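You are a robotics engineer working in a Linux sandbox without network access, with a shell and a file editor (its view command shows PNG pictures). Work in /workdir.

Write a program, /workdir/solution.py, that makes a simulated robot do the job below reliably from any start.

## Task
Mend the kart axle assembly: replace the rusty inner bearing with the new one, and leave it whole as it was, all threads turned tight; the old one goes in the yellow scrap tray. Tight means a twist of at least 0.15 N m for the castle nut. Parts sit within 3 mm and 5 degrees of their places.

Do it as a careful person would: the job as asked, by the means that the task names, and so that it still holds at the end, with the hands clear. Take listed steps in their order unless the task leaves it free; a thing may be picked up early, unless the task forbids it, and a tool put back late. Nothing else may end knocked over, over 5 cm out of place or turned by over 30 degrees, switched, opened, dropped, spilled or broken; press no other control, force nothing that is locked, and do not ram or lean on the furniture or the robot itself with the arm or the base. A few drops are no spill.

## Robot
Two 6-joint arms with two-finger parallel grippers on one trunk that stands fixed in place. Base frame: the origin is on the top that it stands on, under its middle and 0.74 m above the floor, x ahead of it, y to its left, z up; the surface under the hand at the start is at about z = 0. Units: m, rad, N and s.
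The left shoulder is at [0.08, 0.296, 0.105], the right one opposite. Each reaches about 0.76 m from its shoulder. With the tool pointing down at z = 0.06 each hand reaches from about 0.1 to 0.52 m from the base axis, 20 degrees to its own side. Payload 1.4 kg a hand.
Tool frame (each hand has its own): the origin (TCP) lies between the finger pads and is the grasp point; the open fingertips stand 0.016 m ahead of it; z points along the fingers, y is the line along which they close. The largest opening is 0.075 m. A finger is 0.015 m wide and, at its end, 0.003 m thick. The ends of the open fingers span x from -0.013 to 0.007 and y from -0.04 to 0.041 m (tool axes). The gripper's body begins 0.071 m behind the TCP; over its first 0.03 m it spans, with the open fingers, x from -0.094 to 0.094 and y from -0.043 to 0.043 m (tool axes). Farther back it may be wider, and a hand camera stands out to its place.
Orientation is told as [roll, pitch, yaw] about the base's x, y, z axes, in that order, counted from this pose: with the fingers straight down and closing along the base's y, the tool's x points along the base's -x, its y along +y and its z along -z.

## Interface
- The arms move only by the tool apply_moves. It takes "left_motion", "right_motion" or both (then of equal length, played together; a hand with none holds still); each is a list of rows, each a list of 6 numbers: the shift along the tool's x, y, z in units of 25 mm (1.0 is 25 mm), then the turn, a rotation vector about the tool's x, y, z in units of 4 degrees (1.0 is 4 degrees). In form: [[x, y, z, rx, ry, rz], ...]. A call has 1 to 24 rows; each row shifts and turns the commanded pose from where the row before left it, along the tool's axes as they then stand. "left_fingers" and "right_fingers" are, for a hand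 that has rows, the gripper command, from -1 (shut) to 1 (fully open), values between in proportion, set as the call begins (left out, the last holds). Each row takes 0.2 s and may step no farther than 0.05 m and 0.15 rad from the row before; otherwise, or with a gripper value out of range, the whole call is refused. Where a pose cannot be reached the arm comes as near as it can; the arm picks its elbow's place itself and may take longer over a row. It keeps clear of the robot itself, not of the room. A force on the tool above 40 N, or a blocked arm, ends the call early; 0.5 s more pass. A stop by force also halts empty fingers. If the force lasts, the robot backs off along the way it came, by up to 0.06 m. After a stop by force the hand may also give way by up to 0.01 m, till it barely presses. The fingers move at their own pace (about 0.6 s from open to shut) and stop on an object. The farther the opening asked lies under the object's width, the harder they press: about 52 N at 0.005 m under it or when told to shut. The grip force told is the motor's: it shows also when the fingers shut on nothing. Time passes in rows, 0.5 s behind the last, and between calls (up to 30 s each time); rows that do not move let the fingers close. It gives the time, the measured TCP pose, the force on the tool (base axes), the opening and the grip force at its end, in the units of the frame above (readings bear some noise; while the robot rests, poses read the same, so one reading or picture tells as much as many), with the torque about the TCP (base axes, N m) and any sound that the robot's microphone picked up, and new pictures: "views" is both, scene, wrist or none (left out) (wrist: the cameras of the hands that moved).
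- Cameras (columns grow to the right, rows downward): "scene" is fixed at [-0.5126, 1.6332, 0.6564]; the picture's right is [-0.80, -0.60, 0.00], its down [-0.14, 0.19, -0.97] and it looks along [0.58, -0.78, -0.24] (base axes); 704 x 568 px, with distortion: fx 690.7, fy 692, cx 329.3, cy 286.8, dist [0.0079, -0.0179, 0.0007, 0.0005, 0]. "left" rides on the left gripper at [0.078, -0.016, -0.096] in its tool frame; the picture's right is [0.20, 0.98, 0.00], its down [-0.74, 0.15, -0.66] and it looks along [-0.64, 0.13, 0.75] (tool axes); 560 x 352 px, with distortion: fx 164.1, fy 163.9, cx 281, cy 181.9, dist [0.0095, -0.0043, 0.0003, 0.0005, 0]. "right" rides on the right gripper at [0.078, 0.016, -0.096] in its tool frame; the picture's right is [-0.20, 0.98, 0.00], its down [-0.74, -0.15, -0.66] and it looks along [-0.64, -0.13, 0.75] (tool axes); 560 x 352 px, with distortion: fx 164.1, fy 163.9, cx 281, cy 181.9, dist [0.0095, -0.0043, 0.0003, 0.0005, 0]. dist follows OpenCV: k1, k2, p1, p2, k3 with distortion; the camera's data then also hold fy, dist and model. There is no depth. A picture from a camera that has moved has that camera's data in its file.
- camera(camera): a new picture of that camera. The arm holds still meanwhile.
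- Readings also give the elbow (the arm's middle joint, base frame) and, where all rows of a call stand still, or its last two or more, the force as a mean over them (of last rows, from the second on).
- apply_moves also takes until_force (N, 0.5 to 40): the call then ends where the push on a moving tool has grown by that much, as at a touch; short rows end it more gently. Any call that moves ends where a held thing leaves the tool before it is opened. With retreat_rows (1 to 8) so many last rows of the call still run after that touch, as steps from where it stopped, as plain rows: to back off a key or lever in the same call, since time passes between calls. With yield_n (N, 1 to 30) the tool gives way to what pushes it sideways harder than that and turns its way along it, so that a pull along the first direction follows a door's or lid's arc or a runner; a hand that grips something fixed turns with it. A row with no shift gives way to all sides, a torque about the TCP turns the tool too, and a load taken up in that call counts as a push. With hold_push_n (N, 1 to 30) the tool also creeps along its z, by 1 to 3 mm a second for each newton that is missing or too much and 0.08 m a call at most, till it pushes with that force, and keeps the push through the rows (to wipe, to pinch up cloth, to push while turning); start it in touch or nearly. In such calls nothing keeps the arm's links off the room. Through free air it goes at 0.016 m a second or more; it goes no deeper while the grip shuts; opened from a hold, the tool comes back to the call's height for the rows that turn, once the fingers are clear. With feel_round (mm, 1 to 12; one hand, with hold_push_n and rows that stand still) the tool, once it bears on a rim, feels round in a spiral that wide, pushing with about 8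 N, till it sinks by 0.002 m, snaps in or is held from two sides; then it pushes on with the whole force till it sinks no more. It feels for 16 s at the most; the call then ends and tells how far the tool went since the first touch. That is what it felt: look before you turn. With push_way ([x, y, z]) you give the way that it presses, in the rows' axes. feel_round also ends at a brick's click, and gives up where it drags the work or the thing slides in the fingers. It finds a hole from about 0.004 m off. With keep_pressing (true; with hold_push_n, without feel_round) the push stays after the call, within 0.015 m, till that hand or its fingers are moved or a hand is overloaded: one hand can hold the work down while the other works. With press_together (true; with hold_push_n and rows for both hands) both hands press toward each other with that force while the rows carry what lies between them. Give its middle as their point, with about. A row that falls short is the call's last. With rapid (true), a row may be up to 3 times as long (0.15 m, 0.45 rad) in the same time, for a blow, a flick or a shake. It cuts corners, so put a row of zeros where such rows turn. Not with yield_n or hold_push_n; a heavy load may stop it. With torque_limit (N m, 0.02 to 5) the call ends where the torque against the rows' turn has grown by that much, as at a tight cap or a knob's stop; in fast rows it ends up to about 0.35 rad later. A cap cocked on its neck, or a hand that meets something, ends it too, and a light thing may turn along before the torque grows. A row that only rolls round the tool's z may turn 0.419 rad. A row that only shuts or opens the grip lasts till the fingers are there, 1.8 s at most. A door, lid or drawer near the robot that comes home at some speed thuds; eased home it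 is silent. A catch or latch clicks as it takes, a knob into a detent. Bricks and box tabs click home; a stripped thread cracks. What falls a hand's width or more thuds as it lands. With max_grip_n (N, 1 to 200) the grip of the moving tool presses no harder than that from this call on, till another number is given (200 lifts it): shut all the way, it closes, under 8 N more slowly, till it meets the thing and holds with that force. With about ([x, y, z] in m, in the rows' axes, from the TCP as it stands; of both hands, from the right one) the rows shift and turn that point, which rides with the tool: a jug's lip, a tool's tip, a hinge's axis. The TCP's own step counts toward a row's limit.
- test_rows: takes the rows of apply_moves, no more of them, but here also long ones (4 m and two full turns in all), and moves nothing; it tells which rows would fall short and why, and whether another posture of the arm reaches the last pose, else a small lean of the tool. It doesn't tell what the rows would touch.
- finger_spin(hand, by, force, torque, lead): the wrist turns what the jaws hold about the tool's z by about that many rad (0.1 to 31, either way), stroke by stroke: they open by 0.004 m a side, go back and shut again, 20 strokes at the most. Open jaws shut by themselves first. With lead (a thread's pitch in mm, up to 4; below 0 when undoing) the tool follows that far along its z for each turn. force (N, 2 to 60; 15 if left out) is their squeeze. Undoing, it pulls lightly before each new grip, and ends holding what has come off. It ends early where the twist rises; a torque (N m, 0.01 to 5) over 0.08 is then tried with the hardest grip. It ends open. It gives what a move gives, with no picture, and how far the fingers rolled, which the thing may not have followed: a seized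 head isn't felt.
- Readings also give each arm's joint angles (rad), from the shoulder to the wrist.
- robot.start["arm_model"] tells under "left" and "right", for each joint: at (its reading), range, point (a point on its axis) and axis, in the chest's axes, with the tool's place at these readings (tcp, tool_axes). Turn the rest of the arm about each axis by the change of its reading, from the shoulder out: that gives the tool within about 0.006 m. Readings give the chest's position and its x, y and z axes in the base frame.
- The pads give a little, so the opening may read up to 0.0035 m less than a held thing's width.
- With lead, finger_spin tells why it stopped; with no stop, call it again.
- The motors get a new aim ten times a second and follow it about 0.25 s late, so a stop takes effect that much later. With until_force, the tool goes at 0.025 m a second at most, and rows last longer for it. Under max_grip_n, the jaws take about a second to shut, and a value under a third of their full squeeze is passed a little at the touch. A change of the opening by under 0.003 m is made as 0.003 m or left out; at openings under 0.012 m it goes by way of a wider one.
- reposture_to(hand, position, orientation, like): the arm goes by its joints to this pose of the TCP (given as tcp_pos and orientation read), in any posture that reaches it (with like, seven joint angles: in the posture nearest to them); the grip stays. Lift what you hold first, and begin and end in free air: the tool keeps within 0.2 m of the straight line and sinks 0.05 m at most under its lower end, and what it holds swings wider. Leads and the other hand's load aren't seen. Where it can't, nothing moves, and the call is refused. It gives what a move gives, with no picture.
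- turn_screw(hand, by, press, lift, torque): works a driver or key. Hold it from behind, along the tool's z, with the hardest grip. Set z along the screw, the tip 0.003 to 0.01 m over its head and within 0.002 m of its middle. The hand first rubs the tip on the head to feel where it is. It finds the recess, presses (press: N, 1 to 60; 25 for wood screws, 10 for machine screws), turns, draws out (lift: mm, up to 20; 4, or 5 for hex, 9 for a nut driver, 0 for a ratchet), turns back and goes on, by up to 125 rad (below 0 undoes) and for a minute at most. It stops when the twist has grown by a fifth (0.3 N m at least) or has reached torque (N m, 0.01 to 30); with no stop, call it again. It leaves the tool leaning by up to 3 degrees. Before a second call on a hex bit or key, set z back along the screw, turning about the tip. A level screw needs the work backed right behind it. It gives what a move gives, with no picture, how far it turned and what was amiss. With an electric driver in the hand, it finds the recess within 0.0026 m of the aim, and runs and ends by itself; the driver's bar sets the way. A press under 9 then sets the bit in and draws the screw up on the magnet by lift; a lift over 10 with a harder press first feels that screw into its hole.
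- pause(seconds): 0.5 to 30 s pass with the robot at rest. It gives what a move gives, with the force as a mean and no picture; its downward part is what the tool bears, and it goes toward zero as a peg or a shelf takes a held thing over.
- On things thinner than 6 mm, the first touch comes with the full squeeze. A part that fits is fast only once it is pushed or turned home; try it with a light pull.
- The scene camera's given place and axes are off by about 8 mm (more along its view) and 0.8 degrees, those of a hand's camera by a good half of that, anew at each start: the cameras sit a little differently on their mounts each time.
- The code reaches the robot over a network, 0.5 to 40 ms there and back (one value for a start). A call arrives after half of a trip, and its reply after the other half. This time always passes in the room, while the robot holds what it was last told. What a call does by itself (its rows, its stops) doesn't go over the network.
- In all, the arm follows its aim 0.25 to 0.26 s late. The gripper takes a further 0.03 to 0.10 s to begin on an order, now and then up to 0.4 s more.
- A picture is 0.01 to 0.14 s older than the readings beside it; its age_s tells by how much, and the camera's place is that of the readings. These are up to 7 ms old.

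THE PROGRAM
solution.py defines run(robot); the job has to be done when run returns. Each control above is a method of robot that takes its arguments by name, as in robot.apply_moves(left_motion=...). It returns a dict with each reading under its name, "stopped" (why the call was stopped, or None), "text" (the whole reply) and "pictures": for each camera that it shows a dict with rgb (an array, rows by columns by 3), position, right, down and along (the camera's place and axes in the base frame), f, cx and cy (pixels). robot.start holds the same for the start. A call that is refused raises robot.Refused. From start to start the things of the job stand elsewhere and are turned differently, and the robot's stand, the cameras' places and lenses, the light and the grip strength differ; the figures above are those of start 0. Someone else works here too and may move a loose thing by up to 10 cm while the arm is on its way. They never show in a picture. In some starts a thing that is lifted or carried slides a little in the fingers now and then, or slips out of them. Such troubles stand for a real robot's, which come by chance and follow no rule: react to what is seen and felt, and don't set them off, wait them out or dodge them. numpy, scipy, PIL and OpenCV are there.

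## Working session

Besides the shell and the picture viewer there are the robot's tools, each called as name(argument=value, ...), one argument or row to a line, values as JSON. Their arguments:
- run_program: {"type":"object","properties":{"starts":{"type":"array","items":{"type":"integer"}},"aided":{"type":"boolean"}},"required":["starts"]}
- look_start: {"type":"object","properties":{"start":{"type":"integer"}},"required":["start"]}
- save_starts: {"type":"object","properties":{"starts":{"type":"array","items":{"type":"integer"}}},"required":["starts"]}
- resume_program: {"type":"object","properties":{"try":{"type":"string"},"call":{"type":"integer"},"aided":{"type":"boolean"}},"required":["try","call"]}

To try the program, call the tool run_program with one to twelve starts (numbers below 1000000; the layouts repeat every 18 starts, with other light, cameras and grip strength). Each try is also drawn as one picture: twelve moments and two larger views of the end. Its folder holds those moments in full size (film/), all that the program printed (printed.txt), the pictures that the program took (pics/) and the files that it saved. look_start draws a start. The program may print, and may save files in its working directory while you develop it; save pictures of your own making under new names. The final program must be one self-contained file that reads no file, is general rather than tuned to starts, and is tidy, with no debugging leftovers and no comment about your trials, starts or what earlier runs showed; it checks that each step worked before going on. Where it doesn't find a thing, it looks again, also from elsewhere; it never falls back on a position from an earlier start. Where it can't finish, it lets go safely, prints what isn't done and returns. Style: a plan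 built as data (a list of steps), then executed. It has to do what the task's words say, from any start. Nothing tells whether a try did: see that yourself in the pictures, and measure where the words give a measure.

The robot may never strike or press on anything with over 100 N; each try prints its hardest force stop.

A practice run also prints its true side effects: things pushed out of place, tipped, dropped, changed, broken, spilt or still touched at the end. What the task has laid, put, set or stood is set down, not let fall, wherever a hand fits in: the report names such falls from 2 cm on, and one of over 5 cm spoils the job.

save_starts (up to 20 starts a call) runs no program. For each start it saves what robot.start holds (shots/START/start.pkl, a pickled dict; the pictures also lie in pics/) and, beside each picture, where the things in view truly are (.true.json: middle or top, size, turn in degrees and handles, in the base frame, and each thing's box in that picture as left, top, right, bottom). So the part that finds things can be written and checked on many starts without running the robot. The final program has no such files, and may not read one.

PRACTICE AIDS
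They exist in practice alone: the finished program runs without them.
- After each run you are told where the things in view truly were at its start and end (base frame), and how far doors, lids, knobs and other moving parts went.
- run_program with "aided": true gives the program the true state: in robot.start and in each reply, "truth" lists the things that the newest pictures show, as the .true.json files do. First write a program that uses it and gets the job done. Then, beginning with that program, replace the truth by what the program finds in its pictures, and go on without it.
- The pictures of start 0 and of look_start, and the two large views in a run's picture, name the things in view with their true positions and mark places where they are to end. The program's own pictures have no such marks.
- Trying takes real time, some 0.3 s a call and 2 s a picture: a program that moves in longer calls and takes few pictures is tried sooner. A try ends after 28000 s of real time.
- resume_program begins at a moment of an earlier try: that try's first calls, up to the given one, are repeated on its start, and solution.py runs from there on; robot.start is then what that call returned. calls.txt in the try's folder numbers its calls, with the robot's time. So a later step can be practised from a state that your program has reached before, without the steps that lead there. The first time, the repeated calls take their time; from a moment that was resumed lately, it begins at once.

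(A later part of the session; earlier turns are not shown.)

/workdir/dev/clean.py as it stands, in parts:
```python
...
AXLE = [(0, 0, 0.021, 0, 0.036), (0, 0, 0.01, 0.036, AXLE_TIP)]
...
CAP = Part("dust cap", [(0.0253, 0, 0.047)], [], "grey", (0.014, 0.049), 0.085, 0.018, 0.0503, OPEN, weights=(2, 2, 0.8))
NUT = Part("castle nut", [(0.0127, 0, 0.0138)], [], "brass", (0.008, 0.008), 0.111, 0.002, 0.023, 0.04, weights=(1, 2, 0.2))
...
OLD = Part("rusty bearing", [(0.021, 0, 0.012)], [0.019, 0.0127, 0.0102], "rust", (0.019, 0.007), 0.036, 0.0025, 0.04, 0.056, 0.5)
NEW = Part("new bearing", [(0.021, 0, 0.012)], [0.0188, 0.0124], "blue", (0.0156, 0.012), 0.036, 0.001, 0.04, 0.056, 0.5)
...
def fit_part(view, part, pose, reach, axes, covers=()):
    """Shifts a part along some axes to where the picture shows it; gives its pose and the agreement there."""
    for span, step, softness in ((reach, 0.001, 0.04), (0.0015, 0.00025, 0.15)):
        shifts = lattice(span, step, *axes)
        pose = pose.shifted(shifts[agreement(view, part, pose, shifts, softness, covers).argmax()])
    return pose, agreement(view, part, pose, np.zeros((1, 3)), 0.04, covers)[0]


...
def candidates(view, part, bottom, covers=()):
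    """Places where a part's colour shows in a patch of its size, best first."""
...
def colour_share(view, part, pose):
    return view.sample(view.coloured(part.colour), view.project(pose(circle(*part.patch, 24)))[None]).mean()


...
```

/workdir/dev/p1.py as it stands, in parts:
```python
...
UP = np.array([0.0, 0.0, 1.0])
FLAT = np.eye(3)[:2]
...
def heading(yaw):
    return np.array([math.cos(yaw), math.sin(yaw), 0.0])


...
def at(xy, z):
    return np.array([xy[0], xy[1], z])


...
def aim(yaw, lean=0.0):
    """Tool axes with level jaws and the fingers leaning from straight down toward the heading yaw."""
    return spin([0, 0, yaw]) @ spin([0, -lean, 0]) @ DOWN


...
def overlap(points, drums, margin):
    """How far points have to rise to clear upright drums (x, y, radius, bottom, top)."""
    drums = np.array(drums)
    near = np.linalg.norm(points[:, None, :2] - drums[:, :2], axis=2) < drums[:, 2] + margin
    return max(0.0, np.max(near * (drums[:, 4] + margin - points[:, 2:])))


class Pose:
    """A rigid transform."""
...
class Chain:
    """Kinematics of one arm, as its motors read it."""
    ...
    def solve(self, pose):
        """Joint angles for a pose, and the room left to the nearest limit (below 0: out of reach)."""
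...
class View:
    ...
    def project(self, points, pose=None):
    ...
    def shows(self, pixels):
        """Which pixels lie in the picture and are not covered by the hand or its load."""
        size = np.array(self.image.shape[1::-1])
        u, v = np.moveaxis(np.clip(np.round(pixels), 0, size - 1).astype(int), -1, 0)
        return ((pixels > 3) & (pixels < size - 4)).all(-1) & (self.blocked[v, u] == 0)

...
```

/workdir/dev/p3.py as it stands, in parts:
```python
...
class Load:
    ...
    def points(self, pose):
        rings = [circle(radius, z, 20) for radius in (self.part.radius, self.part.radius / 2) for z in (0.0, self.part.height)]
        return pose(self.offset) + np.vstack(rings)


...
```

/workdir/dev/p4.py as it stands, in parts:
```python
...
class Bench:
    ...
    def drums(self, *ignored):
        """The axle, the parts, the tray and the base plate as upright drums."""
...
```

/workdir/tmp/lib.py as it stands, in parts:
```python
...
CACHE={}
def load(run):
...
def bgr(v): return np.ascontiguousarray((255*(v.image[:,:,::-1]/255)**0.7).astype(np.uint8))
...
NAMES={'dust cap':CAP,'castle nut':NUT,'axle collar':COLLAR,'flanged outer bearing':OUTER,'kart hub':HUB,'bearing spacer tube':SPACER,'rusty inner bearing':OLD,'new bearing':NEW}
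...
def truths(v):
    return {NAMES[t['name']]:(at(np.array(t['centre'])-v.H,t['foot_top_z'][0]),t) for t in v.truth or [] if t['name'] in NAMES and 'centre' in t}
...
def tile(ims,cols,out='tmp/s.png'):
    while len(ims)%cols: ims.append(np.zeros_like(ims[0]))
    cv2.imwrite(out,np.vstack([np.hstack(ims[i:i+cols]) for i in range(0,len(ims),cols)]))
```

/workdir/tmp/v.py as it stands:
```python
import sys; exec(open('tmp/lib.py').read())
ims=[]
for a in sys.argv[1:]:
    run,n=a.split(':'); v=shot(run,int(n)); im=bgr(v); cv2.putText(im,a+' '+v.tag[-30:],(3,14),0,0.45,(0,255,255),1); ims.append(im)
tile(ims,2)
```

```bash
cd /workdir && sed -n '/===== mount spacer/,$p' runs/026_start53/trace.txt | head -110 | cut -c1-170
```

```text
# ===== mount spacer
# > pick_up spacer lr
# >> lift spacer lr
#   = lift spacer lr -> False
# >> lift spacer lr
#   = is_allowed P[-60.7 100.4  98.2][-32.9  17.3] P[-60.7 100.4  38.2][-32.9  17.3] -> True
#   = choose_grip spacer [-59.1  99.4   0. ] lr -> (left,-0.5738,0.3014)
405 l 566.1 at [-61.6  99.5  99.7] [-32.9  17.4] lag [-0.7 -1.   1.1] [-0.2 -0.  -0. ] F [-1.2, -2.1, 0.3] Tz 0.01 w 39.9 rows 10 
406 l picture
#   find spacer view 406 hint [-59.1  99.4   0. ] -> [-58.6 101.1   0. ] 0.92
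# >>> close_on spacer [-59.1  99.4   0. ] -0.5738 0.3014
407 l 567.6 at [-61.5  99.8  66.9] [-32.8  17.5] lag [-1.  -1.1  3.3] [-0.3 -0.1 -0.1] F [0.4, -0.9, 0.8] Tz -0.03 w 39.9 rows 4 
408 l 568.4 at [-60.7  99.4  60.2] [-33.   17.2] lag [-0.4 -1.   3. ] [-0.2 -0.   0.1] F [-0.9, -1.0, 1.7] Tz -0.01 w 39.9 rows 1 
409 l 569.1 at [-59.9 100.7  58.4] [-33.   17.1] lag [ 0.2 -0.9  2.4] [-0.1  0.2 -0.1] F [0.3, -0.6, 0.7] Tz 0.03 w 39.9 rows 1 
410 l 570.0 at [-60.1 100.8  53.1] [-32.8  17.2] lag [-0.  -0.7  3.4] [-0.2  0.   0. ] F [-0.5, -0.2, 2.3] Tz 0.01 w 39.9 rows 2 
411 l 570.9 at [-59.9 100.9  46.7] [-32.8  17.1] lag [ 0.3 -0.6  3. ] [-0.2  0.1  0. ] F [-0.4, -1.4, 1.7] Tz 0.03 w 39.9 rows 2 
412 l 571.8 at [-60.5 101.1  39.4] [-32.9  17.5] lag [0.2 0.1 1.7] [-0.3 -0.2 -0. ] F [0.6, 0.0, 1.8] Tz 0.03 w 39.9 rows 2 
413 l 572.5 at [-60.6 101.2  38. ] [-32.8  17.5] lag [0.3 0.5 2.5] [-0.3 -0.2  0.1] F [-1.7, -0.7, 0.8] Tz 0.05 w 39.9 rows 1 
#   = lower P[-60.7 100.4  38.2][-32.9  17.3] -> -0.0002
414 l 573.2 at [-60.2 100.8  37. ] [-32.7  17.4] lag [0.3 0.5 1.8] [-0.4 -0.2 -0. ] F [-0.5, 0.6, 0.5] Tz -0.04 w 39.9 rows 1 
415 l 574.0 at [-61.1  99.4  37.2] [-32.9  17.3] lag [0.1 0.  1.3] [-0.2 -0.3  0.2] F [-0.2, 2.3, -0.9] Tz -0.03 w 39.9 rows 1 
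416 l 574.7 at [-61.6  99.6  37.1] [-33.1  17.2] lag [-0.1  0.4  0.5] [-0.3 -0.2  0.2] F [-1.7, -0.4, -0.8] Tz 0.01 w 39.9 rows 1 
417 l 575.4 at [-61.1 100.9  36.2] [-33.1  16.9] lag [-0.9  0.2 -1.1] [-0.1  0.1 -0.3] F [-1.9, 0.3, 0.4] Tz 0.01 w 39.9 rows 1 
418 l 576.3 at [-61.1 100.9  36.3] [-33.1  17. ] lag [-0.9  0.2 -1. ] [ 0.   0.  -0.2] F [-1.2, 0.1, -0.1] Tz 0.02 w 23.8 rows 1 
419 l 577.4 at [-63.1 102.3  57. ] [-33.2  16. ] lag [-2.5  1.1 -3.9] [ 0.3  0.6 -0.1] F [-1.0, 0.7, -2.3] Tz 0.0 w 23.8 rows 3 
#   = lift spacer lr -> True
# >> park 
#   = is_allowed P[-62.1 101.3  96.3][-32.8  17. ] P[-62.1 101.3  36.3][-32.8  17. ] -> True
#   = free_spot  -> ([-60. 100.   0.],-0.5729)
# >>> set_down [-60. 100.   0.] -0.5729
420 l 579.2 at [-64.3 102.9  73.5] [-33.   16.1] lag [-2.2  1.6 -2.1] [ 0.5  0.7 -0.1] F [1.2, 0.3, -1.5] Tz -0.02 w 23.8 rows 3 
421 l 580.1 at [-63.1 102.3  64.4] [-33.   16.9] lag [-1.   1.1  2.1] [ 0.1  0.  -0.1] F [-2.5, 0.0, 1.2] Tz 0.03 w 23.8 rows 2 
422 l 580.8 at [-61.5 102.   59.3] [-32.8  16.9] lag [-0.7  0.6  2. ] [ 0.1  0.  -0.4] F [-0.4, 0.3, 1.8] Tz 0.0 w 23.8 rows 1 
423 l 581.8 at [-61.9 101.5  54.7] [-32.8  16.9] lag [-0.5  0.9  2.2] [ 0.1  0.  -0.1] F [-0.2, 0.6, 1.7] Tz 0.0 w 23.8 rows 2 
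424 l 582.7 at [-61.9 101.1  48.3] [-32.8  16.9] lag [-0.5  0.7  1.9] [ 0.1  0.1 -0.1] F [0.6, 1.4, 0.5] Tz -0.02 w 23.8 rows 2 
425 l 583.6 at [-62.1 101.2  43.1] [-32.9  16.9] lag [-0.1  1.3  2.7] [-0.   0.1  0. ] F [0.2, -1.0, 2.0] Tz 0.0 w 23.8 rows 2 
426 l 584.5 at [-61.4 101.   36.4] [-32.8  17. ] lag [0.1 0.4 2.1] [ 0.1 -0.1 -0.1] F [1.6, -1.8, 1.8] Tz -0.01 w 23.8 rows 2 
427 l 585.4 at [-61.5 101.2  36.1] [-32.7  17. ] lag [ 0.1 -0.1  7.8] [ 0.1 -0.1 -0.1] F [-0.7, -0.8, 9.6] Tz -0.03 w 23.8 rows 2 
428 l 586.3 at [-61.5 101.4  35.6] [-32.7  17.1] lag [ 0.6  0.4 13.3] [ 0.  -0.1 -0.1] F [-0.1, 1.2, 13.4] Tz 0.01 w 23.8 rows 2 
429 l 587.0 at [-61.7 101.   36.4] [-32.7  17.1] lag [0.7 0.1 0.8] [ 0.  -0.1  0. ] F [0.6, 0.6, -0.6] Tz -0.05 w 23.8 rows 1 
#   = lower P[-62.1 101.3  26.3][-32.8  17. ] -> 0.0093
430 l 587.9 at [-61.7 101.   36.3] [-32.8  17.1] lag [0.7 0.1 0.7] [-0.  -0.1 -0.1] F [2.0, -0.4, 1.0] Tz -0.05 w 39.9 rows 1 
431 l 589.3 at [-63.8 101.7  87.9] [-32.9  16.5] lag [-1.3  1.9 -4.1] [0.4 0.5 0. ] F [0.7, -0.8, -2.8] Tz -0.03 w 39.9 rows 4 
432 l picture
#   find spacer view 432 hint [-59.5  99.6   0. ] -> [-59.  100.4   0. ] 0.93
# >> lift spacer lr
#   = is_allowed P[-61.1 100.6  98.2][-32.8  17.2] P[-61.1 100.6  38.2][-32.8  17.2] -> True
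#   = choose_grip spacer [-59.5  99.6   0. ] lr -> (left,-0.5733,0.3)
433 l 590.7 at [-63.4 102.   94.7] [-32.8  16.3] lag [-2.2  1.7 -3.2] [0.5 0.8 0.1] F [-1.4, 0.3, -2.4] Tz 0.01 w 39.9 rows 3 
434 l picture
#   find spacer view 434 hint [-59.5  99.6   0. ] -> [-58.8 100.4   0. ] 0.92
# >>> close_on spacer [-58.8 100.4   0. ] -0.5733 0.3
435 l 592.3 at [-61.  101.7  65. ] [-32.8  17.4] lag [-0.6  0.2  2.3] [-0.1 -0.2  0.1] F [-0.8, -0.4, 2.0] Tz 0.04 w 39.9 rows 4 
436 l 593.0 at [-60.4 101.1  61.2] [-32.9  17.3] lag [-0.7 -0.1  3.5] [-0.1 -0.3 -0. ] F [-0.9, -0.6, 1.2] Tz 0.0 w 39.9 rows 1 
437 l 593.7 at [-59.8 101.   58.9] [-32.9  17.3] lag [-0.1 -0.4  3.2] [-0.1 -0.4 -0.1] F [-0.9, -0.4, 1.5] Tz 0.04 w 39.9 rows 1 
438 l 594.6 at [-58.8 100.8  52.4] [-32.9  17.3] lag [ 0.8 -0.6  2.4] [-0.1 -0.5 -0.1] F [1.2, -1.0, 1.7] Tz 0.03 w 39.9 rows 2 
439 l 595.6 at [-59.5 101.   47.2] [-32.9  17.3] lag [ 0.9 -0.7  3.3] [-0.1 -0.5 -0.1] F [-0.8, 0.1, 2.0] Tz 0.03 w 39.9 rows 2 
440 l 596.5 at [-60.3 102.2  41.9] [-32.8  17.2] lag [ 0.2 -0.1  4. ] [-0.  -0.4 -0.1] F [0.0, 0.0, 0.8] Tz 0.01 w 39.9 rows 2 
441 l 597.4 at [-60.2 101.8  36.6] [-32.7  17.3] lag [ 0.4 -0.1  3.4] [-0.1 -0.5  0. ] F [-0.6, 0.8, 1.1] Tz -0.04 w 39.9 rows 2 
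#   = lower P[-60.3 101.4  38.2][-32.8  17.2] -> -0.0016
442 l 598.3 at [-60.5 101.4  36.3] [-32.9  17.2] lag [0.4 0.  3.1] [-0.2 -0.3 -0. ] F [-1.0, 0.6, 1.9] Tz 0.03 w 23.8 rows 1 
443 l 599.4 at [-62.9 102.5  53.2] [-32.9  16.2] lag [-1.9  1.4 -3.5] [0.6 0.6 0. ] F [0.6, 0.1, -3.0] Tz 0.0 w 23.8 rows 3 
#   = lift spacer lr -> True
444 l 600.8 at [-43.9  80.5 102.8] [-35.   16.7] lag [-42.1  79.2 -80.7] [0.5 0.6 6.8] F [1.5, -0.3, 0.5] Tz -0.02 w 0.0 rows 12 stopped in row 4 (left hand): the held th
445 l 601.9 at [-43.8  80.6 102.8] [-35.   16.7] lag [0.1 0.1 0. ] [0. 0. 0.] F [1.2, 1.0, 0.0] Tz 0.01 w 39.9 rows 1 
# !!!! mount spacer Lost('the spacer is lost')
# > recover the spacer is lost
446 l 603.0 at [-44.5  80.8 144. ] [-35.2  16.6] lag [-0.2  1.  -2.4] [0.1 0.1 0.1] F [-0.5, 1.0, -1.7] Tz 0.07 w 39.9 rows 3 
# >> locate spacer
447 l 604.4 at [-60.6  91.5 162.1] [-34.7   8.9] lag [-1.3  0.9 -0.2] [-0.3 -0.1  0. ] F [-1.9, 1.0, -2.1] Tz -0.01 w 74.9 rows 4 
448 l picture
#   find spacer view 448 hint [-42.6  79.5   0. ] -> None 
449 l 606.6 at [-94.   50.4 162.1] [-48.6   8.9] lag [ 0.9 -0.3  2. ] [-0.2 -0.2  0.1] F [2.1, 0.2, 1.8] Tz -0.04 w 74.9 rows 7 
450 l picture
#   find spacer view 450 hint [-42.6  79.5   0. ] -> None 
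451 l 609.6 at [-35.9 137.9 160.4] [-21.2   8.7] lag [-1.9 -0.7  0.5] [ 0.1 -0.2 -0.5] F [-1.5, -0.6, -0.4] Tz -0.05 w 74.9 rows 11 
452 l picture
#   find spacer view 452 hint [-42.6  79.5   0. ] -> None 
453 l 612.5 at [-91.8  65.8 218.6] [-45.2  11. ] lag [ 1.2 -0.4 -1.6] [0.4 0.3 0.3] F [1.2, -2.0, 1.3] Tz 0.02 w 74.9 rows 10 
454 l picture
#   find spacer view 454 hint [-42.6  79.5   0. ] -> None 
455 l 615.0 at [-51.8 123.5 220.5] [-26.4  11.5] lag [-0.6 -0.4 -1.1] [ 0.  -0.1 -0.3] F [-1.9, 0.1, -2.2] Tz 0.02 w 74.9 rows 8 
456 l picture
#   find spacer view 456 hint [-42.6  79.5   0. ] -> None 
457 l 618.9 at [-152.3   24.3  221.5] [-65.5  11.6] lag [ 1.  -0.6  0.4] [-0.1 -0.   0.1] F [0.5, 0.7, -0.7] Tz -0.01 w 74.9 rows 14 
458 l picture
#   find spacer view 458 hint [-42.6  79.5   0. ] -> None 
459 l 622.8 at [ 44.2  75.3 191.6] [-26.6  17. ] lag [-3.3 -0.3  1.5] [ 0.3  0.1 -0.5] F [-1.3, 0.5, 0.4] Tz -0.07 w 74.9 rows 15 
460 l picture
#   find spacer view 460 hint [-42.6  79.5   0. ] -> [84.5 65.5  0. ] 0.55
# > pick_up spacer lr
# >> lift spacer lr
#   = is_allowed P[82.8 66.2 98.2][-24.9  17.2] P[82.8 66.2 38.2][-24.9  17.2] -> True
#   = choose_grip spacer [84.5 65.5  0. ] lr -> (left,-0.4347,0.3)
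461 l 625.5 at [ 82.5  64.8 100.4] [-25.   17.6] lag [-0.3 -1.5  6.9] [-0.2 -0.3 -0.1] F [0.4, 0.2, 1.7] Tz 0.0 w 39.9 rows 8 
462 l picture
#   find spacer view 462 hint [84.5 65.5  0. ] -> [82.4 66.   0. ] 0.48
# >>> close_on spacer [82.4 66.   0. ] -0.4347 0.3
463 l 627.0 at [81.3 66.4 63.9] [-24.9  17.6] lag [ 0.2 -1.2  5.3] [-0.2 -0.4 -0.1] F [1.5, -1.4, 3.0] Tz -0.04 w 39.9 rows 4 
464 l 627.7 at [80.6 66.5 59.7] [-24.9  17.5] lag [ 0.5 -0.7  5.2] [-0.3 -0.5  0. ] F [-0.2, 0.3, 1.3] Tz -0.02 w 39.9 rows 1 
465 l 628.5 at [80.5 66.8 58.5] [-24.9  17.3] lag [ 0.2 -0.6  4.6] [-0.2 -0.6 -0. ] F [-1.6, -0.4, 0.3] Tz 0.03 w 39.9 rows 1 
466 l 629.4 at [80.5 67.  53.1] [-24.9  17.3] lag [ 0.3 -0.4  5.5] [-0.3 -0.6  0. ] F [-2.6, 1.0, 1.4] Tz 0.03 w 39.9 rows 2 
467 l 630.3 at [80.4 66.3 46.6] [-24.9  17.3] lag [ 0.1 -0.9  5.1] [-0.2 -0.6 -0. ] F [-0.3, -0.2, 2.0] Tz -0.01 w 39.9 rows 2 
468 l 631.2 at [81.6 66.1 40.7] [-24.9  17.4] lag [ 1.  -1.4  5.2] [-0.3 -0.7 -0. ] F [-0.3, -0.8, 1.7] Tz 0.02 w 39.9 rows 2 
469 l 632.1 at [81.1 66.5 36.8] [-24.9  17.3] lag [ 0.9 -1.7  4.8] [-0.2 -0.6 -0.1] F [0.3, -0.2, 1.9] Tz 0.01 w 39.9 rows 2 
#   = lower P[80.7 66.8 38.2][-24.9  17.2] -> -0.0014
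470 l 633.2 at [80.9 66.7 35.2] [-24.9  17. ] lag [ 0.7 -1.5  3.1] [-0.2 -0.3 -0. ] F [-0.5, 0.0, 0.4] Tz 0.03 w 0.0 rows 1 
471 l 634.3 at [80.4 65.7 35.2] [-25.1  17. ] lag [ 0.8 -1.3  3.1] [-0.2 -0.3 -0. ] F [-1.7, 0.2, 1.7] Tz 0.03 w 39.9 rows 1 
# !! close_on spacer [82.4 66.   0. ] -0.4347 0.3 Lost('the spacer is lost')
# !! lift spacer lr Lost('the spacer is lost')
```

```bash
cd /workdir && for r in runs/019_* runs/02[0256]_*; do [ -f $r/trace.txt ] && awk -v r=$r '/^# =====/{s=$0} /the held th/{print r, s, $1, $5,$6,$7,$8}' $r/trace.txt; done; python3 tmp/v.py 026_start53:448 026_start53:450 026_start53:452 026_start53:460
```

```text
runs/019_start15 # ===== mount outer bearing 495 [ 0.9 94.4 89.9]
runs/022_start11 # ===== set_aside hub 373 [ -2.3 1.3 154.4]
runs/022_start16 # ===== set_aside hub 220 [ -1.7 -0.7 140.1]
runs/022_start23 # ===== mount hub 412 [ -43.7 -123.4 111.9]
runs/025_start40 # ===== set_aside hub 314 [ -1.8 -1.5 155.9]
runs/025_start43 # ===== scrap rusty bearing 395 [ -3.8 -2.6 148.6]
runs/025_start43 # ===== scrap rusty bearing 412 [ -3.6 -1.3 116.8]
runs/026_start49 # ===== mount hub 502 [-85.2 136.9 86.2] [56.6
runs/026_start50 # ===== mount new bearing 315 [ 33.2 -165.7 39.3]
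runs/026_start51 # ===== set_aside hub 246 [ -0.5 1.1 148.
runs/026_start53 # ===== mount spacer 444 [-43.9 80.5 102.8] [-35.
```

View /workdir/tmp/s.png

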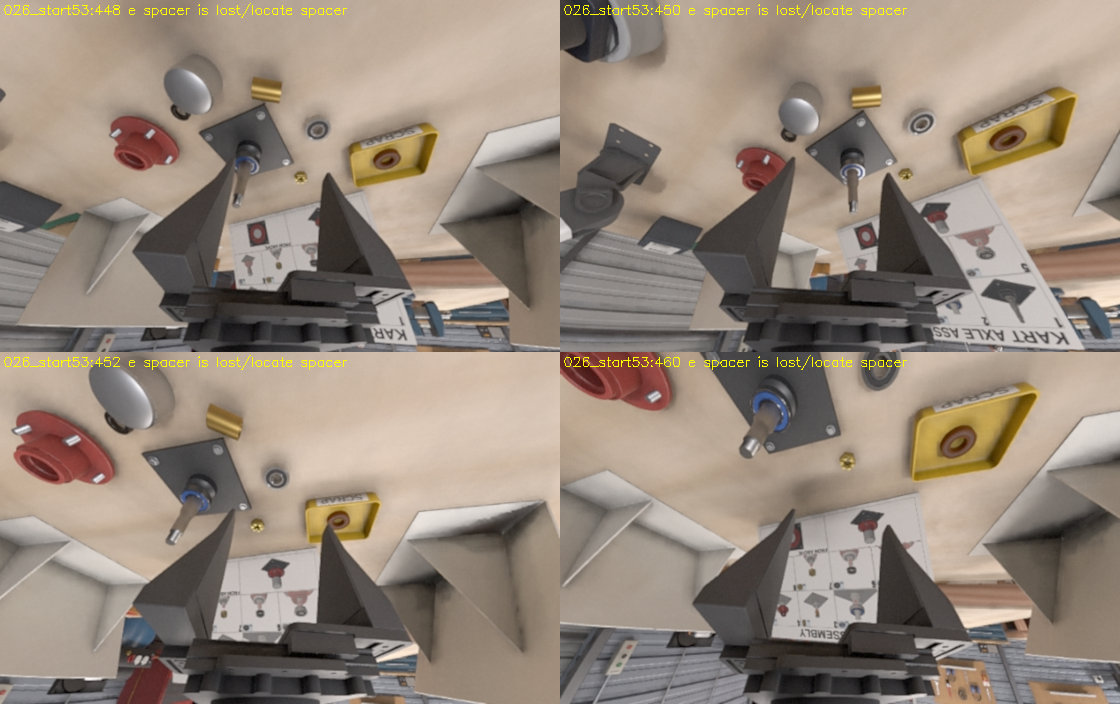

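```bash
cd /workdir && nproc && free -g | head -2 && cat > tmp/t4.py <<'EOF'
import os; os.environ['OMP_NUM_THREADS']='1'; os.environ['OPENBLAS_NUM_THREADS']='1'
import glob,sys,time
exec(open('tmp/lib.py').read()); cv2.setNumThreads(1)
from multiprocessing import Pool
def work(run):
    out=[]; vs=load(run); known={}
    for v in vs:
        tr=truths(v)
        for p,(pos,t) in tr.items(): known[p]=(pos,t)
        if not any(k in v.tag for k in ('locate','calibrate')) and v.n%7: continue
        if v.n<12 or 'held' in v.tag: continue
        for part in NAMES.values():
            if part is OLD: continue
            if v.n<40 and part is not NEW: continue
            if part not in known and part is not NEW: continue
            pos=known[part][0] if part in known else next((truths(w)[part][0] for w in vs if part in truths(w)),None)
            if pos is None: continue
            mine=part.drums(v.lying[part.name]) if part.name in v.lying else []
            covers=[d for d in v.drums if d not in mine]
            for g in candidates(v,part,0.0,covers):
                pose,score=fit_part(v,part,Pose(g),0.012,FLAT,covers)
                clear=overlap(pose.p[None],AXLE,0.02)<0.1 and overlap(pose.p[None],covers,0.002)<0.01 and np.linalg.norm(pose.p)>part.radius+0.018
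                cs=colour_share(v,part,pose)
                if clear and cs>0.2 and score>0.3:
                    out.append((run,v.n,part.name,float(score),float(cs),float(np.linalg.norm((pose.p-pos)[:2])),float(pos[2]),known.get(part,(0,{'tilt':0}))[1]['tilt'],float(np.linalg.norm(pose.p-v.pose.p)),tuple(np.round(pose.p[:2]*1000))))
    CACHE.clear(); return out
if __name__=='__main__':
    runs=[os.path.basename(p) for p in sorted(glob.glob('runs/02[3456]_*')) if os.path.exists(p+'/shots.pkl')]
    with Pool(int(sys.argv[1])) as P: R=sum(P.map(work,runs,1),[])
    pickle.dump(R,open('tmp/scores.pkl','wb'))
EOF
time timeout 570 python3 tmp/t4.py $(nproc)
```

```text
2
               total        used        free      shared  buff/cache   available
Mem:               3           0           3           0           0           3
real	4m24.692s
user	7m49.603s
sys	0m14.612s
```

```bash
cd /workdir && cat > tmp/t5.py <<'EOF'
import pickle,numpy as np
np.set_printoptions(precision=2,suppress=True,linewidth=200)
R=pickle.load(open('tmp/scores.pkl','rb'))
for name in sorted({r[2] for r in R}):
    A=[r for r in R if r[2]==name]
    T=[r for r in A if r[5]<0.008 and r[6]<0.004 and r[7]<10]; F=[r for r in A if r[5]>0.03 or r[6]>0.03]
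    print(name,'true',len(T),np.percentile([r[3] for r in T],[2,10,25,50]),'col',np.percentile([r[4] for r in T],[2,10,50]),'false',len(F),'>0.5:',sum(r[3]>0.5 for r in F))
    for r in sorted(F,key=lambda r:-r[3])[:5]: print('    ',r[0],r[1],round(r[3],2),'col',round(r[4],2),'err',round(r[5]*1000),'dist',round(r[8],2),[int(x) for x in r[9]])
EOF
python3 tmp/t5.py
```

```text
castle nut true 802 [0.51 0.59 0.68 0.73] col [0.5  0.83 1.  ] false 150 >0.5: 121
     024_start16 439 0.94 col 0.92 err 254 dist 0.27 [130, 3]
     024_start6 415 0.91 col 0.79 err 66 dist 0.27 [3, -98]
     024_start6 415 0.91 col 0.79 err 66 dist 0.27 [3, -98]
     024_start6 415 0.91 col 0.79 err 66 dist 0.27 [3, -98]
     024_start6 415 0.9 col 0.83 err 66 dist 0.27 [3, -98]
collar true 131 [0.75 0.79 0.82 0.86] col [0.44 0.72 1.  ] false 954 >0.5: 46
     025_start44 287 0.94 col 0.94 err 35 dist 0.28 [-89, 27]
     024_start16 594 0.94 col 0.62 err 249 dist 0.27 [-86, 82]
     025_start44 291 0.93 col 0.98 err 35 dist 0.28 [-89, 27]
     025_start44 289 0.93 col 0.85 err 35 dist 0.28 [-89, 27]
     024_start1 598 0.85 col 1.0 err 105 dist 0.27 [124, -18]
dust cap true 242 [0.56 0.68 0.72 0.76] col [0.56 0.9  1.  ] false 139 >0.5: 12
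     023_start1 228 0.75 col 0.47 err 46 dist 0.42 [7, -167]
     023_start1 230 0.73 col 1.0 err 45 dist 0.41 [3, -167]
     023_start1 230 0.72 col 1.0 err 43 dist 0.41 [3, -165]
     023_start9 238 0.71 col 1.0 err 37 dist 0.38 [130, 35]
     023_start9 238 0.71 col 1.0 err 37 dist 0.38 [130, 35]
hub true 106 [0.59 0.67 0.72 0.77] col [0.67 0.72 0.92] false 213 >0.5: 3
     025_start44 291 0.65 col 0.98 err 37 dist 0.29 [-6, 106]
     025_start44 287 0.64 col 0.98 err 37 dist 0.29 [-6, 106]
     025_start44 289 0.62 col 0.99 err 37 dist 0.29 [-6, 106]
     024_start1 616 0.46 col 0.27 err 363 dist 0.38 [355, -68]
     023_start17 251 0.46 col 0.58 err 89 dist 0.36 [56, 68]
new bearing true 285 [0.55 0.67 0.81 0.86] col [0.3  0.44 0.96] false 17 >0.5: 8
     026_start48 327 0.87 col 0.99 err 31 dist 0.44 [161, 113]
     026_start48 331 0.87 col 0.48 err 30 dist 0.44 [161, 113]
     023_start9 236 0.81 col 0.99 err 49 dist 0.41 [-111, 169]
     023_start9 240 0.78 col 0.92 err 49 dist 0.41 [-111, 169]
     023_start9 238 0.78 col 0.92 err 49 dist 0.41 [-112, 169]
outer bearing true 140 [0.44 0.59 0.72 0.79] col [0.64 0.83 1.  ] false 675 >0.5: 12
     026_start52 292 0.59 col 0.7 err 246 dist 0.38 [81, -84]
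     025_start45 457 0.57 col 0.67 err 131 dist 0.34 [-113, 71]
     024_start1 168 0.56 col 0.54 err 285 dist 0.46 [275, -77]
     024_start16 323 0.56 col 0.59 err 240 dist 0.38 [83, -78]
     026_start49 427 0.56 col 0.65 err 129 dist 0.43 [241, 22]
spacer true 224 [0.52 0.74 0.85 0.89] col [0.6  0.83 1.  ] false 262 >0.5: 78
     025_start44 291 0.87 col 0.83 err 70 dist 0.42 [161, -57]
     025_start44 287 0.86 col 1.0 err 70 dist 0.42 [161, -58]
     026_start50 616 0.64 col 0.56 err 65 dist 0.33 [-28, -59]
     024_start1 735 0.63 col 0.77 err 128 dist 0.25 [-124, -32]
     024_start1 735 0.63 col 0.77 err 128 dist 0.25 [-124, -32]
```

```bash
cd /workdir && for a in "025_start44 283 306" "026_start48 322 345" "023_start9 230 256" "023_start1 224 246"; do set -- $a; echo == $1; awk -v a=$2 -v b=$3 '$1!="#"{n=$1} n>=a&&n<=b&&($1=="#"||$3=="picture"){printf "%s ",($1=="#"?$0:$1)}' runs/$1/trace.txt | sed 's/#  *//g' | cut -c1-400; echo; done; python3 tmp/v.py 025_start44:287 025_start44:291 023_start9:236 026_start52:14
```

```text
== 025_start44
>> calibrate  287 289 291 seat share 0.91 293 stand share 1.0 295 stand share 1.0 297 stand share 0.97 299 stand share 1.0 301 stand share 0.97 303 stand share 0.98 305 stand share 1.0 = calibrate  -> list7 

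== 026_start48
>>> calibrate  327 329 331 seat share 0.93 333 stand share 1.0 335 stand share 1.0 337 stand share 0.97 339 stand share 1.0 341 stand share 0.93 343 stand share 1.0 345 stand share 1.0 = calibrate  -> list7 = is_allowed P[133.7  95.3  78.2][56.5 17.2] P[133.7  95.3  18.2][56.5 17.2] -> True = choose_grip new bearing [134.7  96.8   0. ] r -> (right,0.9863,0.3) 

== 023_start9
230 find collar view 230 hint [-0.6  0.3  0. ] -> None  >>> rest  >>> calibrate  236 238 240 seat share 0.93 242 stand share 0.94 244 stand share 0.95 246 stand share 0.92 248 stand share 0.91 250 stand share 0.68 252 stand share 0.88 254 stand share 0.92 = calibrate  -> list7 256 find collar view 256 hint [-0.6  0.3  0. ] -> None  

== 023_start1
>>> calibrate  228 230 232 seat share 0.88 234 stand share 0.93 236 stand share 0.96 238 stand share 0.99 240 stand share 0.88 242 stand share 0.78 244 stand share 0.84 246 stand share 0.88 = calibrate  -> list7 
```

View /workdir/tmp/s.png

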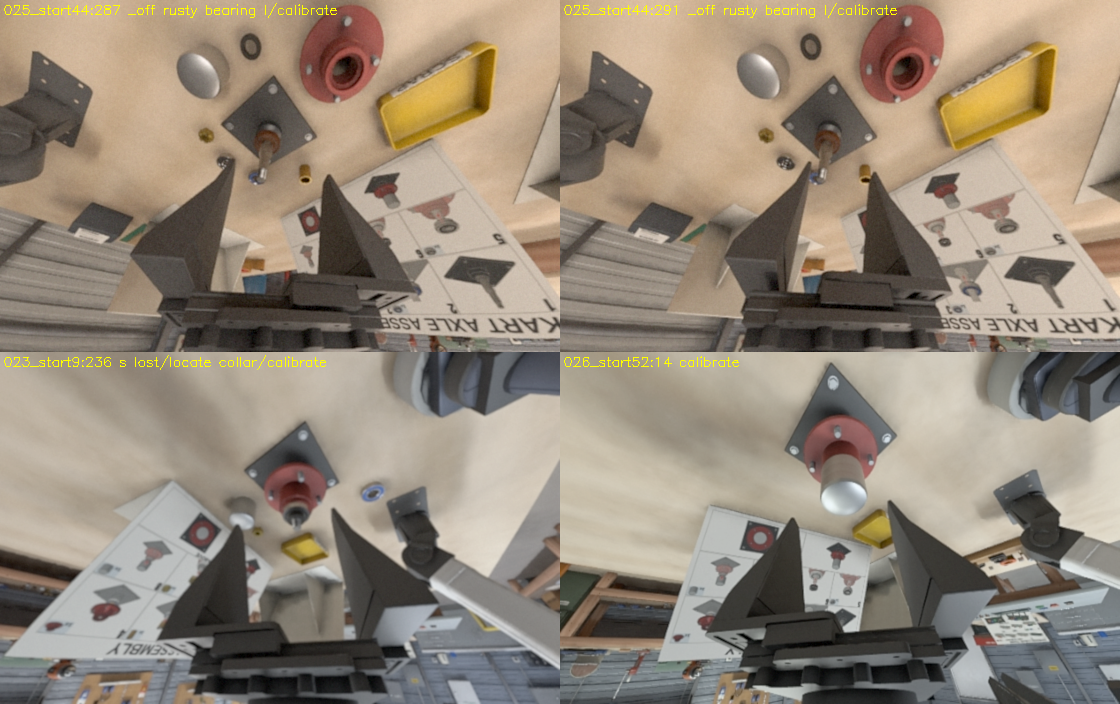

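```bash
cd /workdir && cat > tmp/t5.py <<'EOF'
import pickle,numpy as np,re
np.set_printoptions(precision=2,suppress=True,linewidth=200)
R=pickle.load(open('tmp/scores.pkl','rb'))
skip=set()
for run in {r[0] for r in R}:
    pics=[]
    for l in open(f'runs/{run}/trace.txt'):
        if l.endswith('picture\n'): pics.append(int(l.split()[0]))
        if 'seat share' in l: skip|={(run,n) for n in pics[-3:]}
R=list({(r[0],r[1],r[2],r[9]):r for r in R if (r[0],r[1]) not in skip}.values())
for name in sorted({r[2] for r in R}):
    A=[r for r in R if r[2]==name]
    T=[r for r in A if r[5]<0.008 and r[6]<0.004 and r[7]<10]; F=[r for r in A if r[5]>0.03 or r[6]>0.03]
    best={}
    for r in T: best[r[:2]]=max(best.get(r[:2],0),r[3])
    print(name,'true',len(best),np.percentile(list(best.values()),[2,10,25,50]),'false',len(F),'>0.5:',sum(r[3]>0.5 for r in F),'>0.6:',sum(r[3]>0.6 for r in F))
    seen=set()
    for r in sorted(F,key=lambda r:-r[3]):
        if r[:2] in seen or r[3]<0.5 or len(seen)>(11 if 'nut' in name else 5): continue
        seen.add(r[:2]); print('    ',r[0],r[1],round(r[3],2),'col',round(r[4],2),'err',round(r[5]*1000),'dist',round(r[8],2),[int(x) for x in r[9]])
EOF
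python3 tmp/t5.py
```

```text
castle nut true 177 [0.55 0.62 0.7  0.74] false 25 >0.5: 13 >0.6: 9
     024_start16 439 0.94 col 0.92 err 254 dist 0.27 [130, 3]
     024_start6 415 0.91 col 0.79 err 66 dist 0.27 [3, -98]
     024_start1 431 0.82 col 0.71 err 262 dist 0.28 [132, -82]
     024_start11 578 0.72 col 1.0 err 170 dist 0.27 [-139, -145]
     024_start11 496 0.66 col 0.92 err 183 dist 0.33 [-140, -158]
     024_start11 546 0.66 col 0.95 err 189 dist 0.26 [-142, -164]
     024_start16 434 0.65 col 0.51 err 260 dist 0.21 [137, 5]
collar true 117 [0.76 0.8  0.82 0.86] false 788 >0.5: 21 >0.6: 5
     024_start16 594 0.94 col 0.62 err 249 dist 0.27 [-86, 82]
     024_start1 598 0.85 col 1.0 err 105 dist 0.27 [124, -18]
     026_start52 302 0.78 col 0.68 err 234 dist 0.24 [-127, -28]
     024_start1 614 0.67 col 1.0 err 40 dist 0.25 [97, -87]
     024_start11 496 0.64 col 0.55 err 116 dist 0.26 [-160, -44]
     023_start1 250 0.57 col 0.52 err 123 dist 0.32 [-30, -120]
dust cap true 200 [0.63 0.68 0.73 0.77] false 116 >0.5: 2 >0.6: 1
     024_start16 343 0.62 col 0.67 err 447 dist 0.33 [-397, -32]
     026_start50 624 0.51 col 1.0 err 376 dist 0.46 [95, 306]
hub true 106 [0.59 0.67 0.72 0.77] false 187 >0.5: 0 >0.6: 0
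new bearing true 260 [0.57 0.67 0.81 0.86] false 10 >0.5: 2 >0.6: 0
     026_start52 32 0.52 col 0.2 err 246 dist 0.39 [-228, 199]
     026_start52 22 0.5 col 0.21 err 234 dist 0.39 [-225, 188]
outer bearing true 130 [0.46 0.63 0.74 0.79] false 579 >0.5: 5 >0.6: 0
     024_start1 168 0.56 col 0.54 err 285 dist 0.46 [275, -77]
     026_start49 427 0.56 col 0.65 err 129 dist 0.43 [241, 22]
     024_start16 644 0.55 col 0.7 err 123 dist 0.26 [90, -84]
     023_start1 184 0.53 col 0.58 err 307 dist 0.47 [261, 162]
     023_start9 228 0.51 col 0.63 err 436 dist 0.47 [427, 87]
spacer true 77 [0.71 0.84 0.88 0.89] false 158 >0.5: 34 >0.6: 2
     024_start1 735 0.63 col 0.77 err 128 dist 0.25 [-124, -32]
     026_start53 320 0.6 col 0.43 err 153 dist 0.32 [83, 45]
     025_start40 518 0.59 col 0.58 err 115 dist 0.25 [-14, -114]
     026_start49 333 0.59 col 0.55 err 153 dist 0.28 [-73, -91]
     024_start6 671 0.58 col 0.82 err 135 dist 0.26 [-69, -115]
     024_start16 700 0.57 col 0.7 err 124 dist 0.25 [-121, 25]
```

```bash
cd /workdir && ls shots | head -30 | tr '\n' ' '; cat > tmp/t6.py <<'EOF'
exec(open('tmp/lib.py').read())
import glob
st=pickle.load(open(sorted(glob.glob('shots/*/start.pkl'))[0],'rb'))
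ch=Chain(st,'right'); print(np.round(ch.limits,2).tolist())
foot=at(ch.points[0],0)
for z in (0.025,0.07):
  print('z',z)
  for turn in (0,0.5,1.0,1.3,1.57,1.9,2.3,2.7,3.1):
    row=[]
    for d in (0.2,0.25,0.3,0.35,0.4,0.45):
        ok=[l for l in np.arange(-1.2,1.21,0.1) if ch.solve(Pose(foot+d*heading(0.8)+UP*z,aim(0.8+turn,l)))[1]>=0.04]
        row.append(f'{min(ok):+.1f}..{max(ok):+.1f}' if ok else '    --    ')
    print(f'{turn:4.2f}',*row,sep='  ')
EOF
python3 tmp/t6.py
```

```text
0 1 10 11 12 13 14 15 16 17 2 3 4 5 6 7 8 9 [[-2.58, 3.02], [-1.54, 2.06], [0.03, 3.05], [-1.54, 1.54], [0.03, 3.11], [-2.06, 2.06]]
z 0.025
0.00  -0.7..+0.9  -0.5..+1.0  -0.4..+1.1  -0.3..+1.2  -0.1..+1.2  +0.0..+1.2
0.50  -0.8..+1.1  -0.6..+1.1  -0.5..+1.2  -0.3..+1.2  -0.2..+1.2  +0.0..+1.2
1.00  -1.0..+1.1  -0.8..+1.2  -0.7..+1.2  -0.5..+1.2  -0.3..+1.2  -0.1..+1.2
1.30  -1.2..+0.9  -1.1..+1.0  -0.9..+1.1  -0.8..+1.2  -0.6..+1.2  -0.3..+1.2
1.57  -1.2..+0.7  -1.2..+0.7  -1.2..+0.8  -1.1..+0.9  -1.0..+0.9  -0.8..+0.9
1.90  -1.2..+0.3  -1.2..+0.3  -1.2..+0.4  -1.2..+0.4  -1.2..+0.4  -1.2..+0.4
2.30  -1.2..-0.2  -1.2..-0.3  -1.2..-0.4  -0.9..-0.6      --          --    
2.70      --          --          --          --          --          --    
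3.10      --          --          --          --          --          --    
z 0.07
0.00  -0.5..+1.1  -0.4..+1.2  -0.3..+1.2  -0.2..+1.2  +0.0..+1.2  +0.1..+1.2
0.50  -0.5..+1.2  -0.4..+1.2  -0.3..+1.2  -0.2..+1.2  -0.1..+1.2  +0.1..+1.2
1.00  -0.7..+1.1  -0.6..+1.2  -0.5..+1.2  -0.4..+1.2  -0.2..+1.2  +0.0..+1.2
1.30  -1.0..+0.9  -0.9..+1.0  -0.8..+1.1  -0.6..+1.2  -0.4..+1.2  -0.1..+1.2
1.57  -1.2..+0.7  -1.1..+0.7  -1.1..+0.8  -1.0..+0.9  -0.9..+0.8  -0.6..+0.6
1.90  -1.2..+0.3  -1.2..+0.3  -1.2..+0.4  -1.2..+0.4  -1.2..+0.4  -1.2..+0.2
2.30  -1.2..-0.2  -1.2..-0.3  -1.2..-0.4  -0.9..-0.6      --          --    
2.70  -1.0..-0.9      --          --          --          --          --    
3.10      --          --          --          --          --          --    
```

```bash
cd /workdir && cat > tmp/t7.py <<'EOF'
exec(open('tmp/lib.py').read())
ims=[]
def crop(v,pos,label,w=30,S=5):
    c=np.clip(v.project(pos),0,[559,351]).astype(int)
    im=cv2.copyMakeBorder(bgr(v),w,w,w,w,0)[c[1]:c[1]+2*w,c[0]:c[0]+2*w]
    im=cv2.resize(im,None,fx=S,fy=S,interpolation=cv2.INTER_CUBIC); cv2.putText(im,label,(3,12),0,0.42,(0,255,255),1); return im
for run,part,k in (('023_start1',NUT,4),('023_start9',NUT,2),('025_start36',NUT,2),('024_start11',CAP,2),('025_start36',CAP,2)):
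    L=[]
    for v in load(run):
        t=truths(v).get(part)
        if t and t[0][2]<0.004 and v.shows(v.project(t[0])) and (t[1]['tilt']>10 or run.startswith('025')): L.append((np.linalg.norm(v.pose.p-t[0]),v,t))
    for d,v,t in sorted(L,key=lambda x:x[0])[:k]: ims.append(crop(v,t[0]+UP*part.height/2,f'{run}:{v.n} d{d:.2f} t{t[1]["tilt"]}',*((20,7) if part is NUT else (70,2))))
tile(ims,4)
EOF
python3 tmp/t7.py
```

```text
(no output)
```

View /workdir/tmp/s.png

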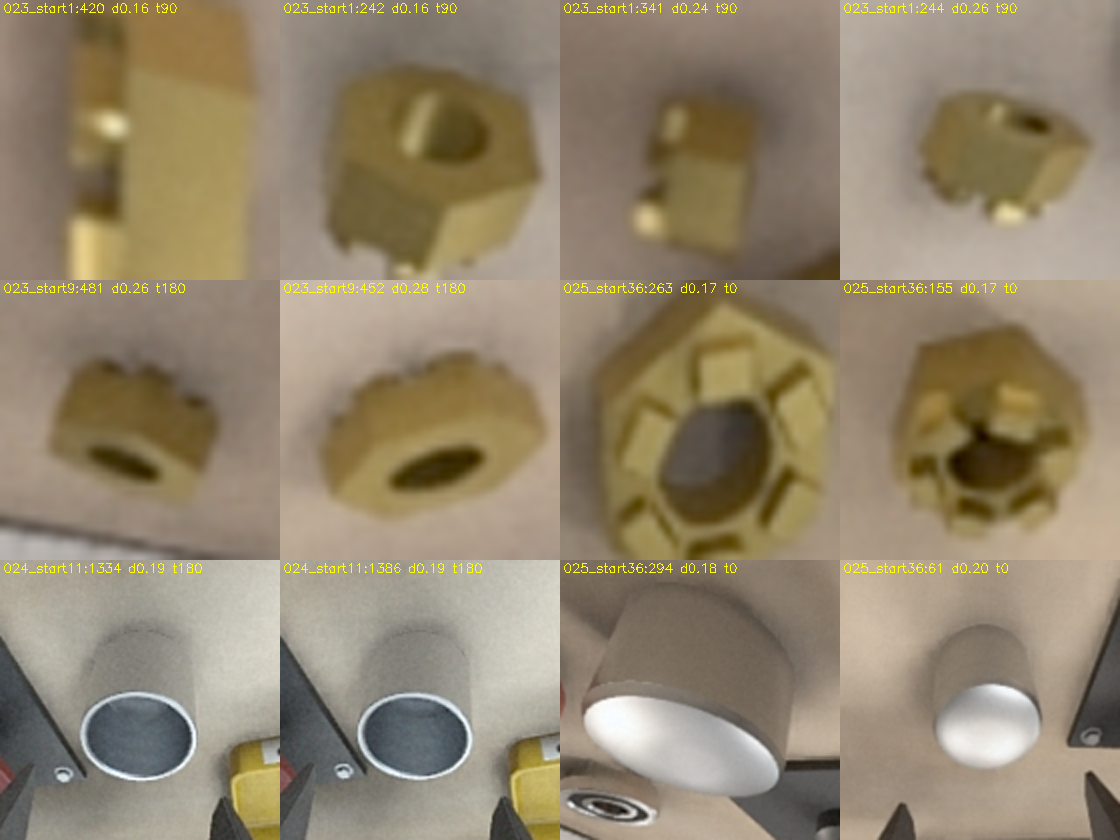

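```bash
cd /workdir && ls dev tmp | head -80 && wc -l dev/p*.py && cat dev/build.sh
```

```text
dev:
base.py
build.sh
clean.py
dbg.py
e1.py
e10.py
e11.py
e12.py
e2.py
e3.py
e4.py
e5.py
e6.py
e7.py
e8.py
e9.py
fit.py
kit.py
p1.py
p2.py
p2b.py
p2c.py
p3.py
p3_old.py
p4.py
prep.py
x1.py
x2.py
x3.py
x4.py

tmp:
004_start1.pkl
004_start6.pkl
b1.py
bare.py
bare2.py
c1.py
c2.py
cal1.py
cal2.py
cal3.py
cal4.py
crop.py
d1.py
d2.py
drift.py
e30.py
e31.py
e32.py
e33.py
ed.py
fing.py
fric.py
h1.py
h2.py
h3.py
h4.py
h5.py
h6.py
h7.py
h8.py
h9.py
layouts.pkl
lf.png
lf.py
lib.py
lowers.py
m.py
moved.py
ov.py
ov0.png
ov1.png
plan.py
r2.py
reach.py
s.png
scores.pkl
sheet.py
  286 dev/p1.py
  202 dev/p2.py
   85 dev/p2b.py
   85 dev/p2c.py
  273 dev/p3.py
  124 dev/p3_old.py
  738 dev/p4.py
   13 dev/prep.py
 1806 total
#!/bin/bash
# build.sh [final | STOP_AT]
cd /workdir
cat dev/p1.py dev/p2.py dev/p2b.py dev/p2c.py dev/p3.py dev/p4.py > dev/clean.py
if [ "$1" = final ]; then cp dev/clean.py solution.py; else (cat dev/clean.py; echo; echo "STOP_AT='$1'"; cat dev/dbg.py) > solution.py; fi
python3 -m py_compile solution.py && wc -l dev/clean.py
```

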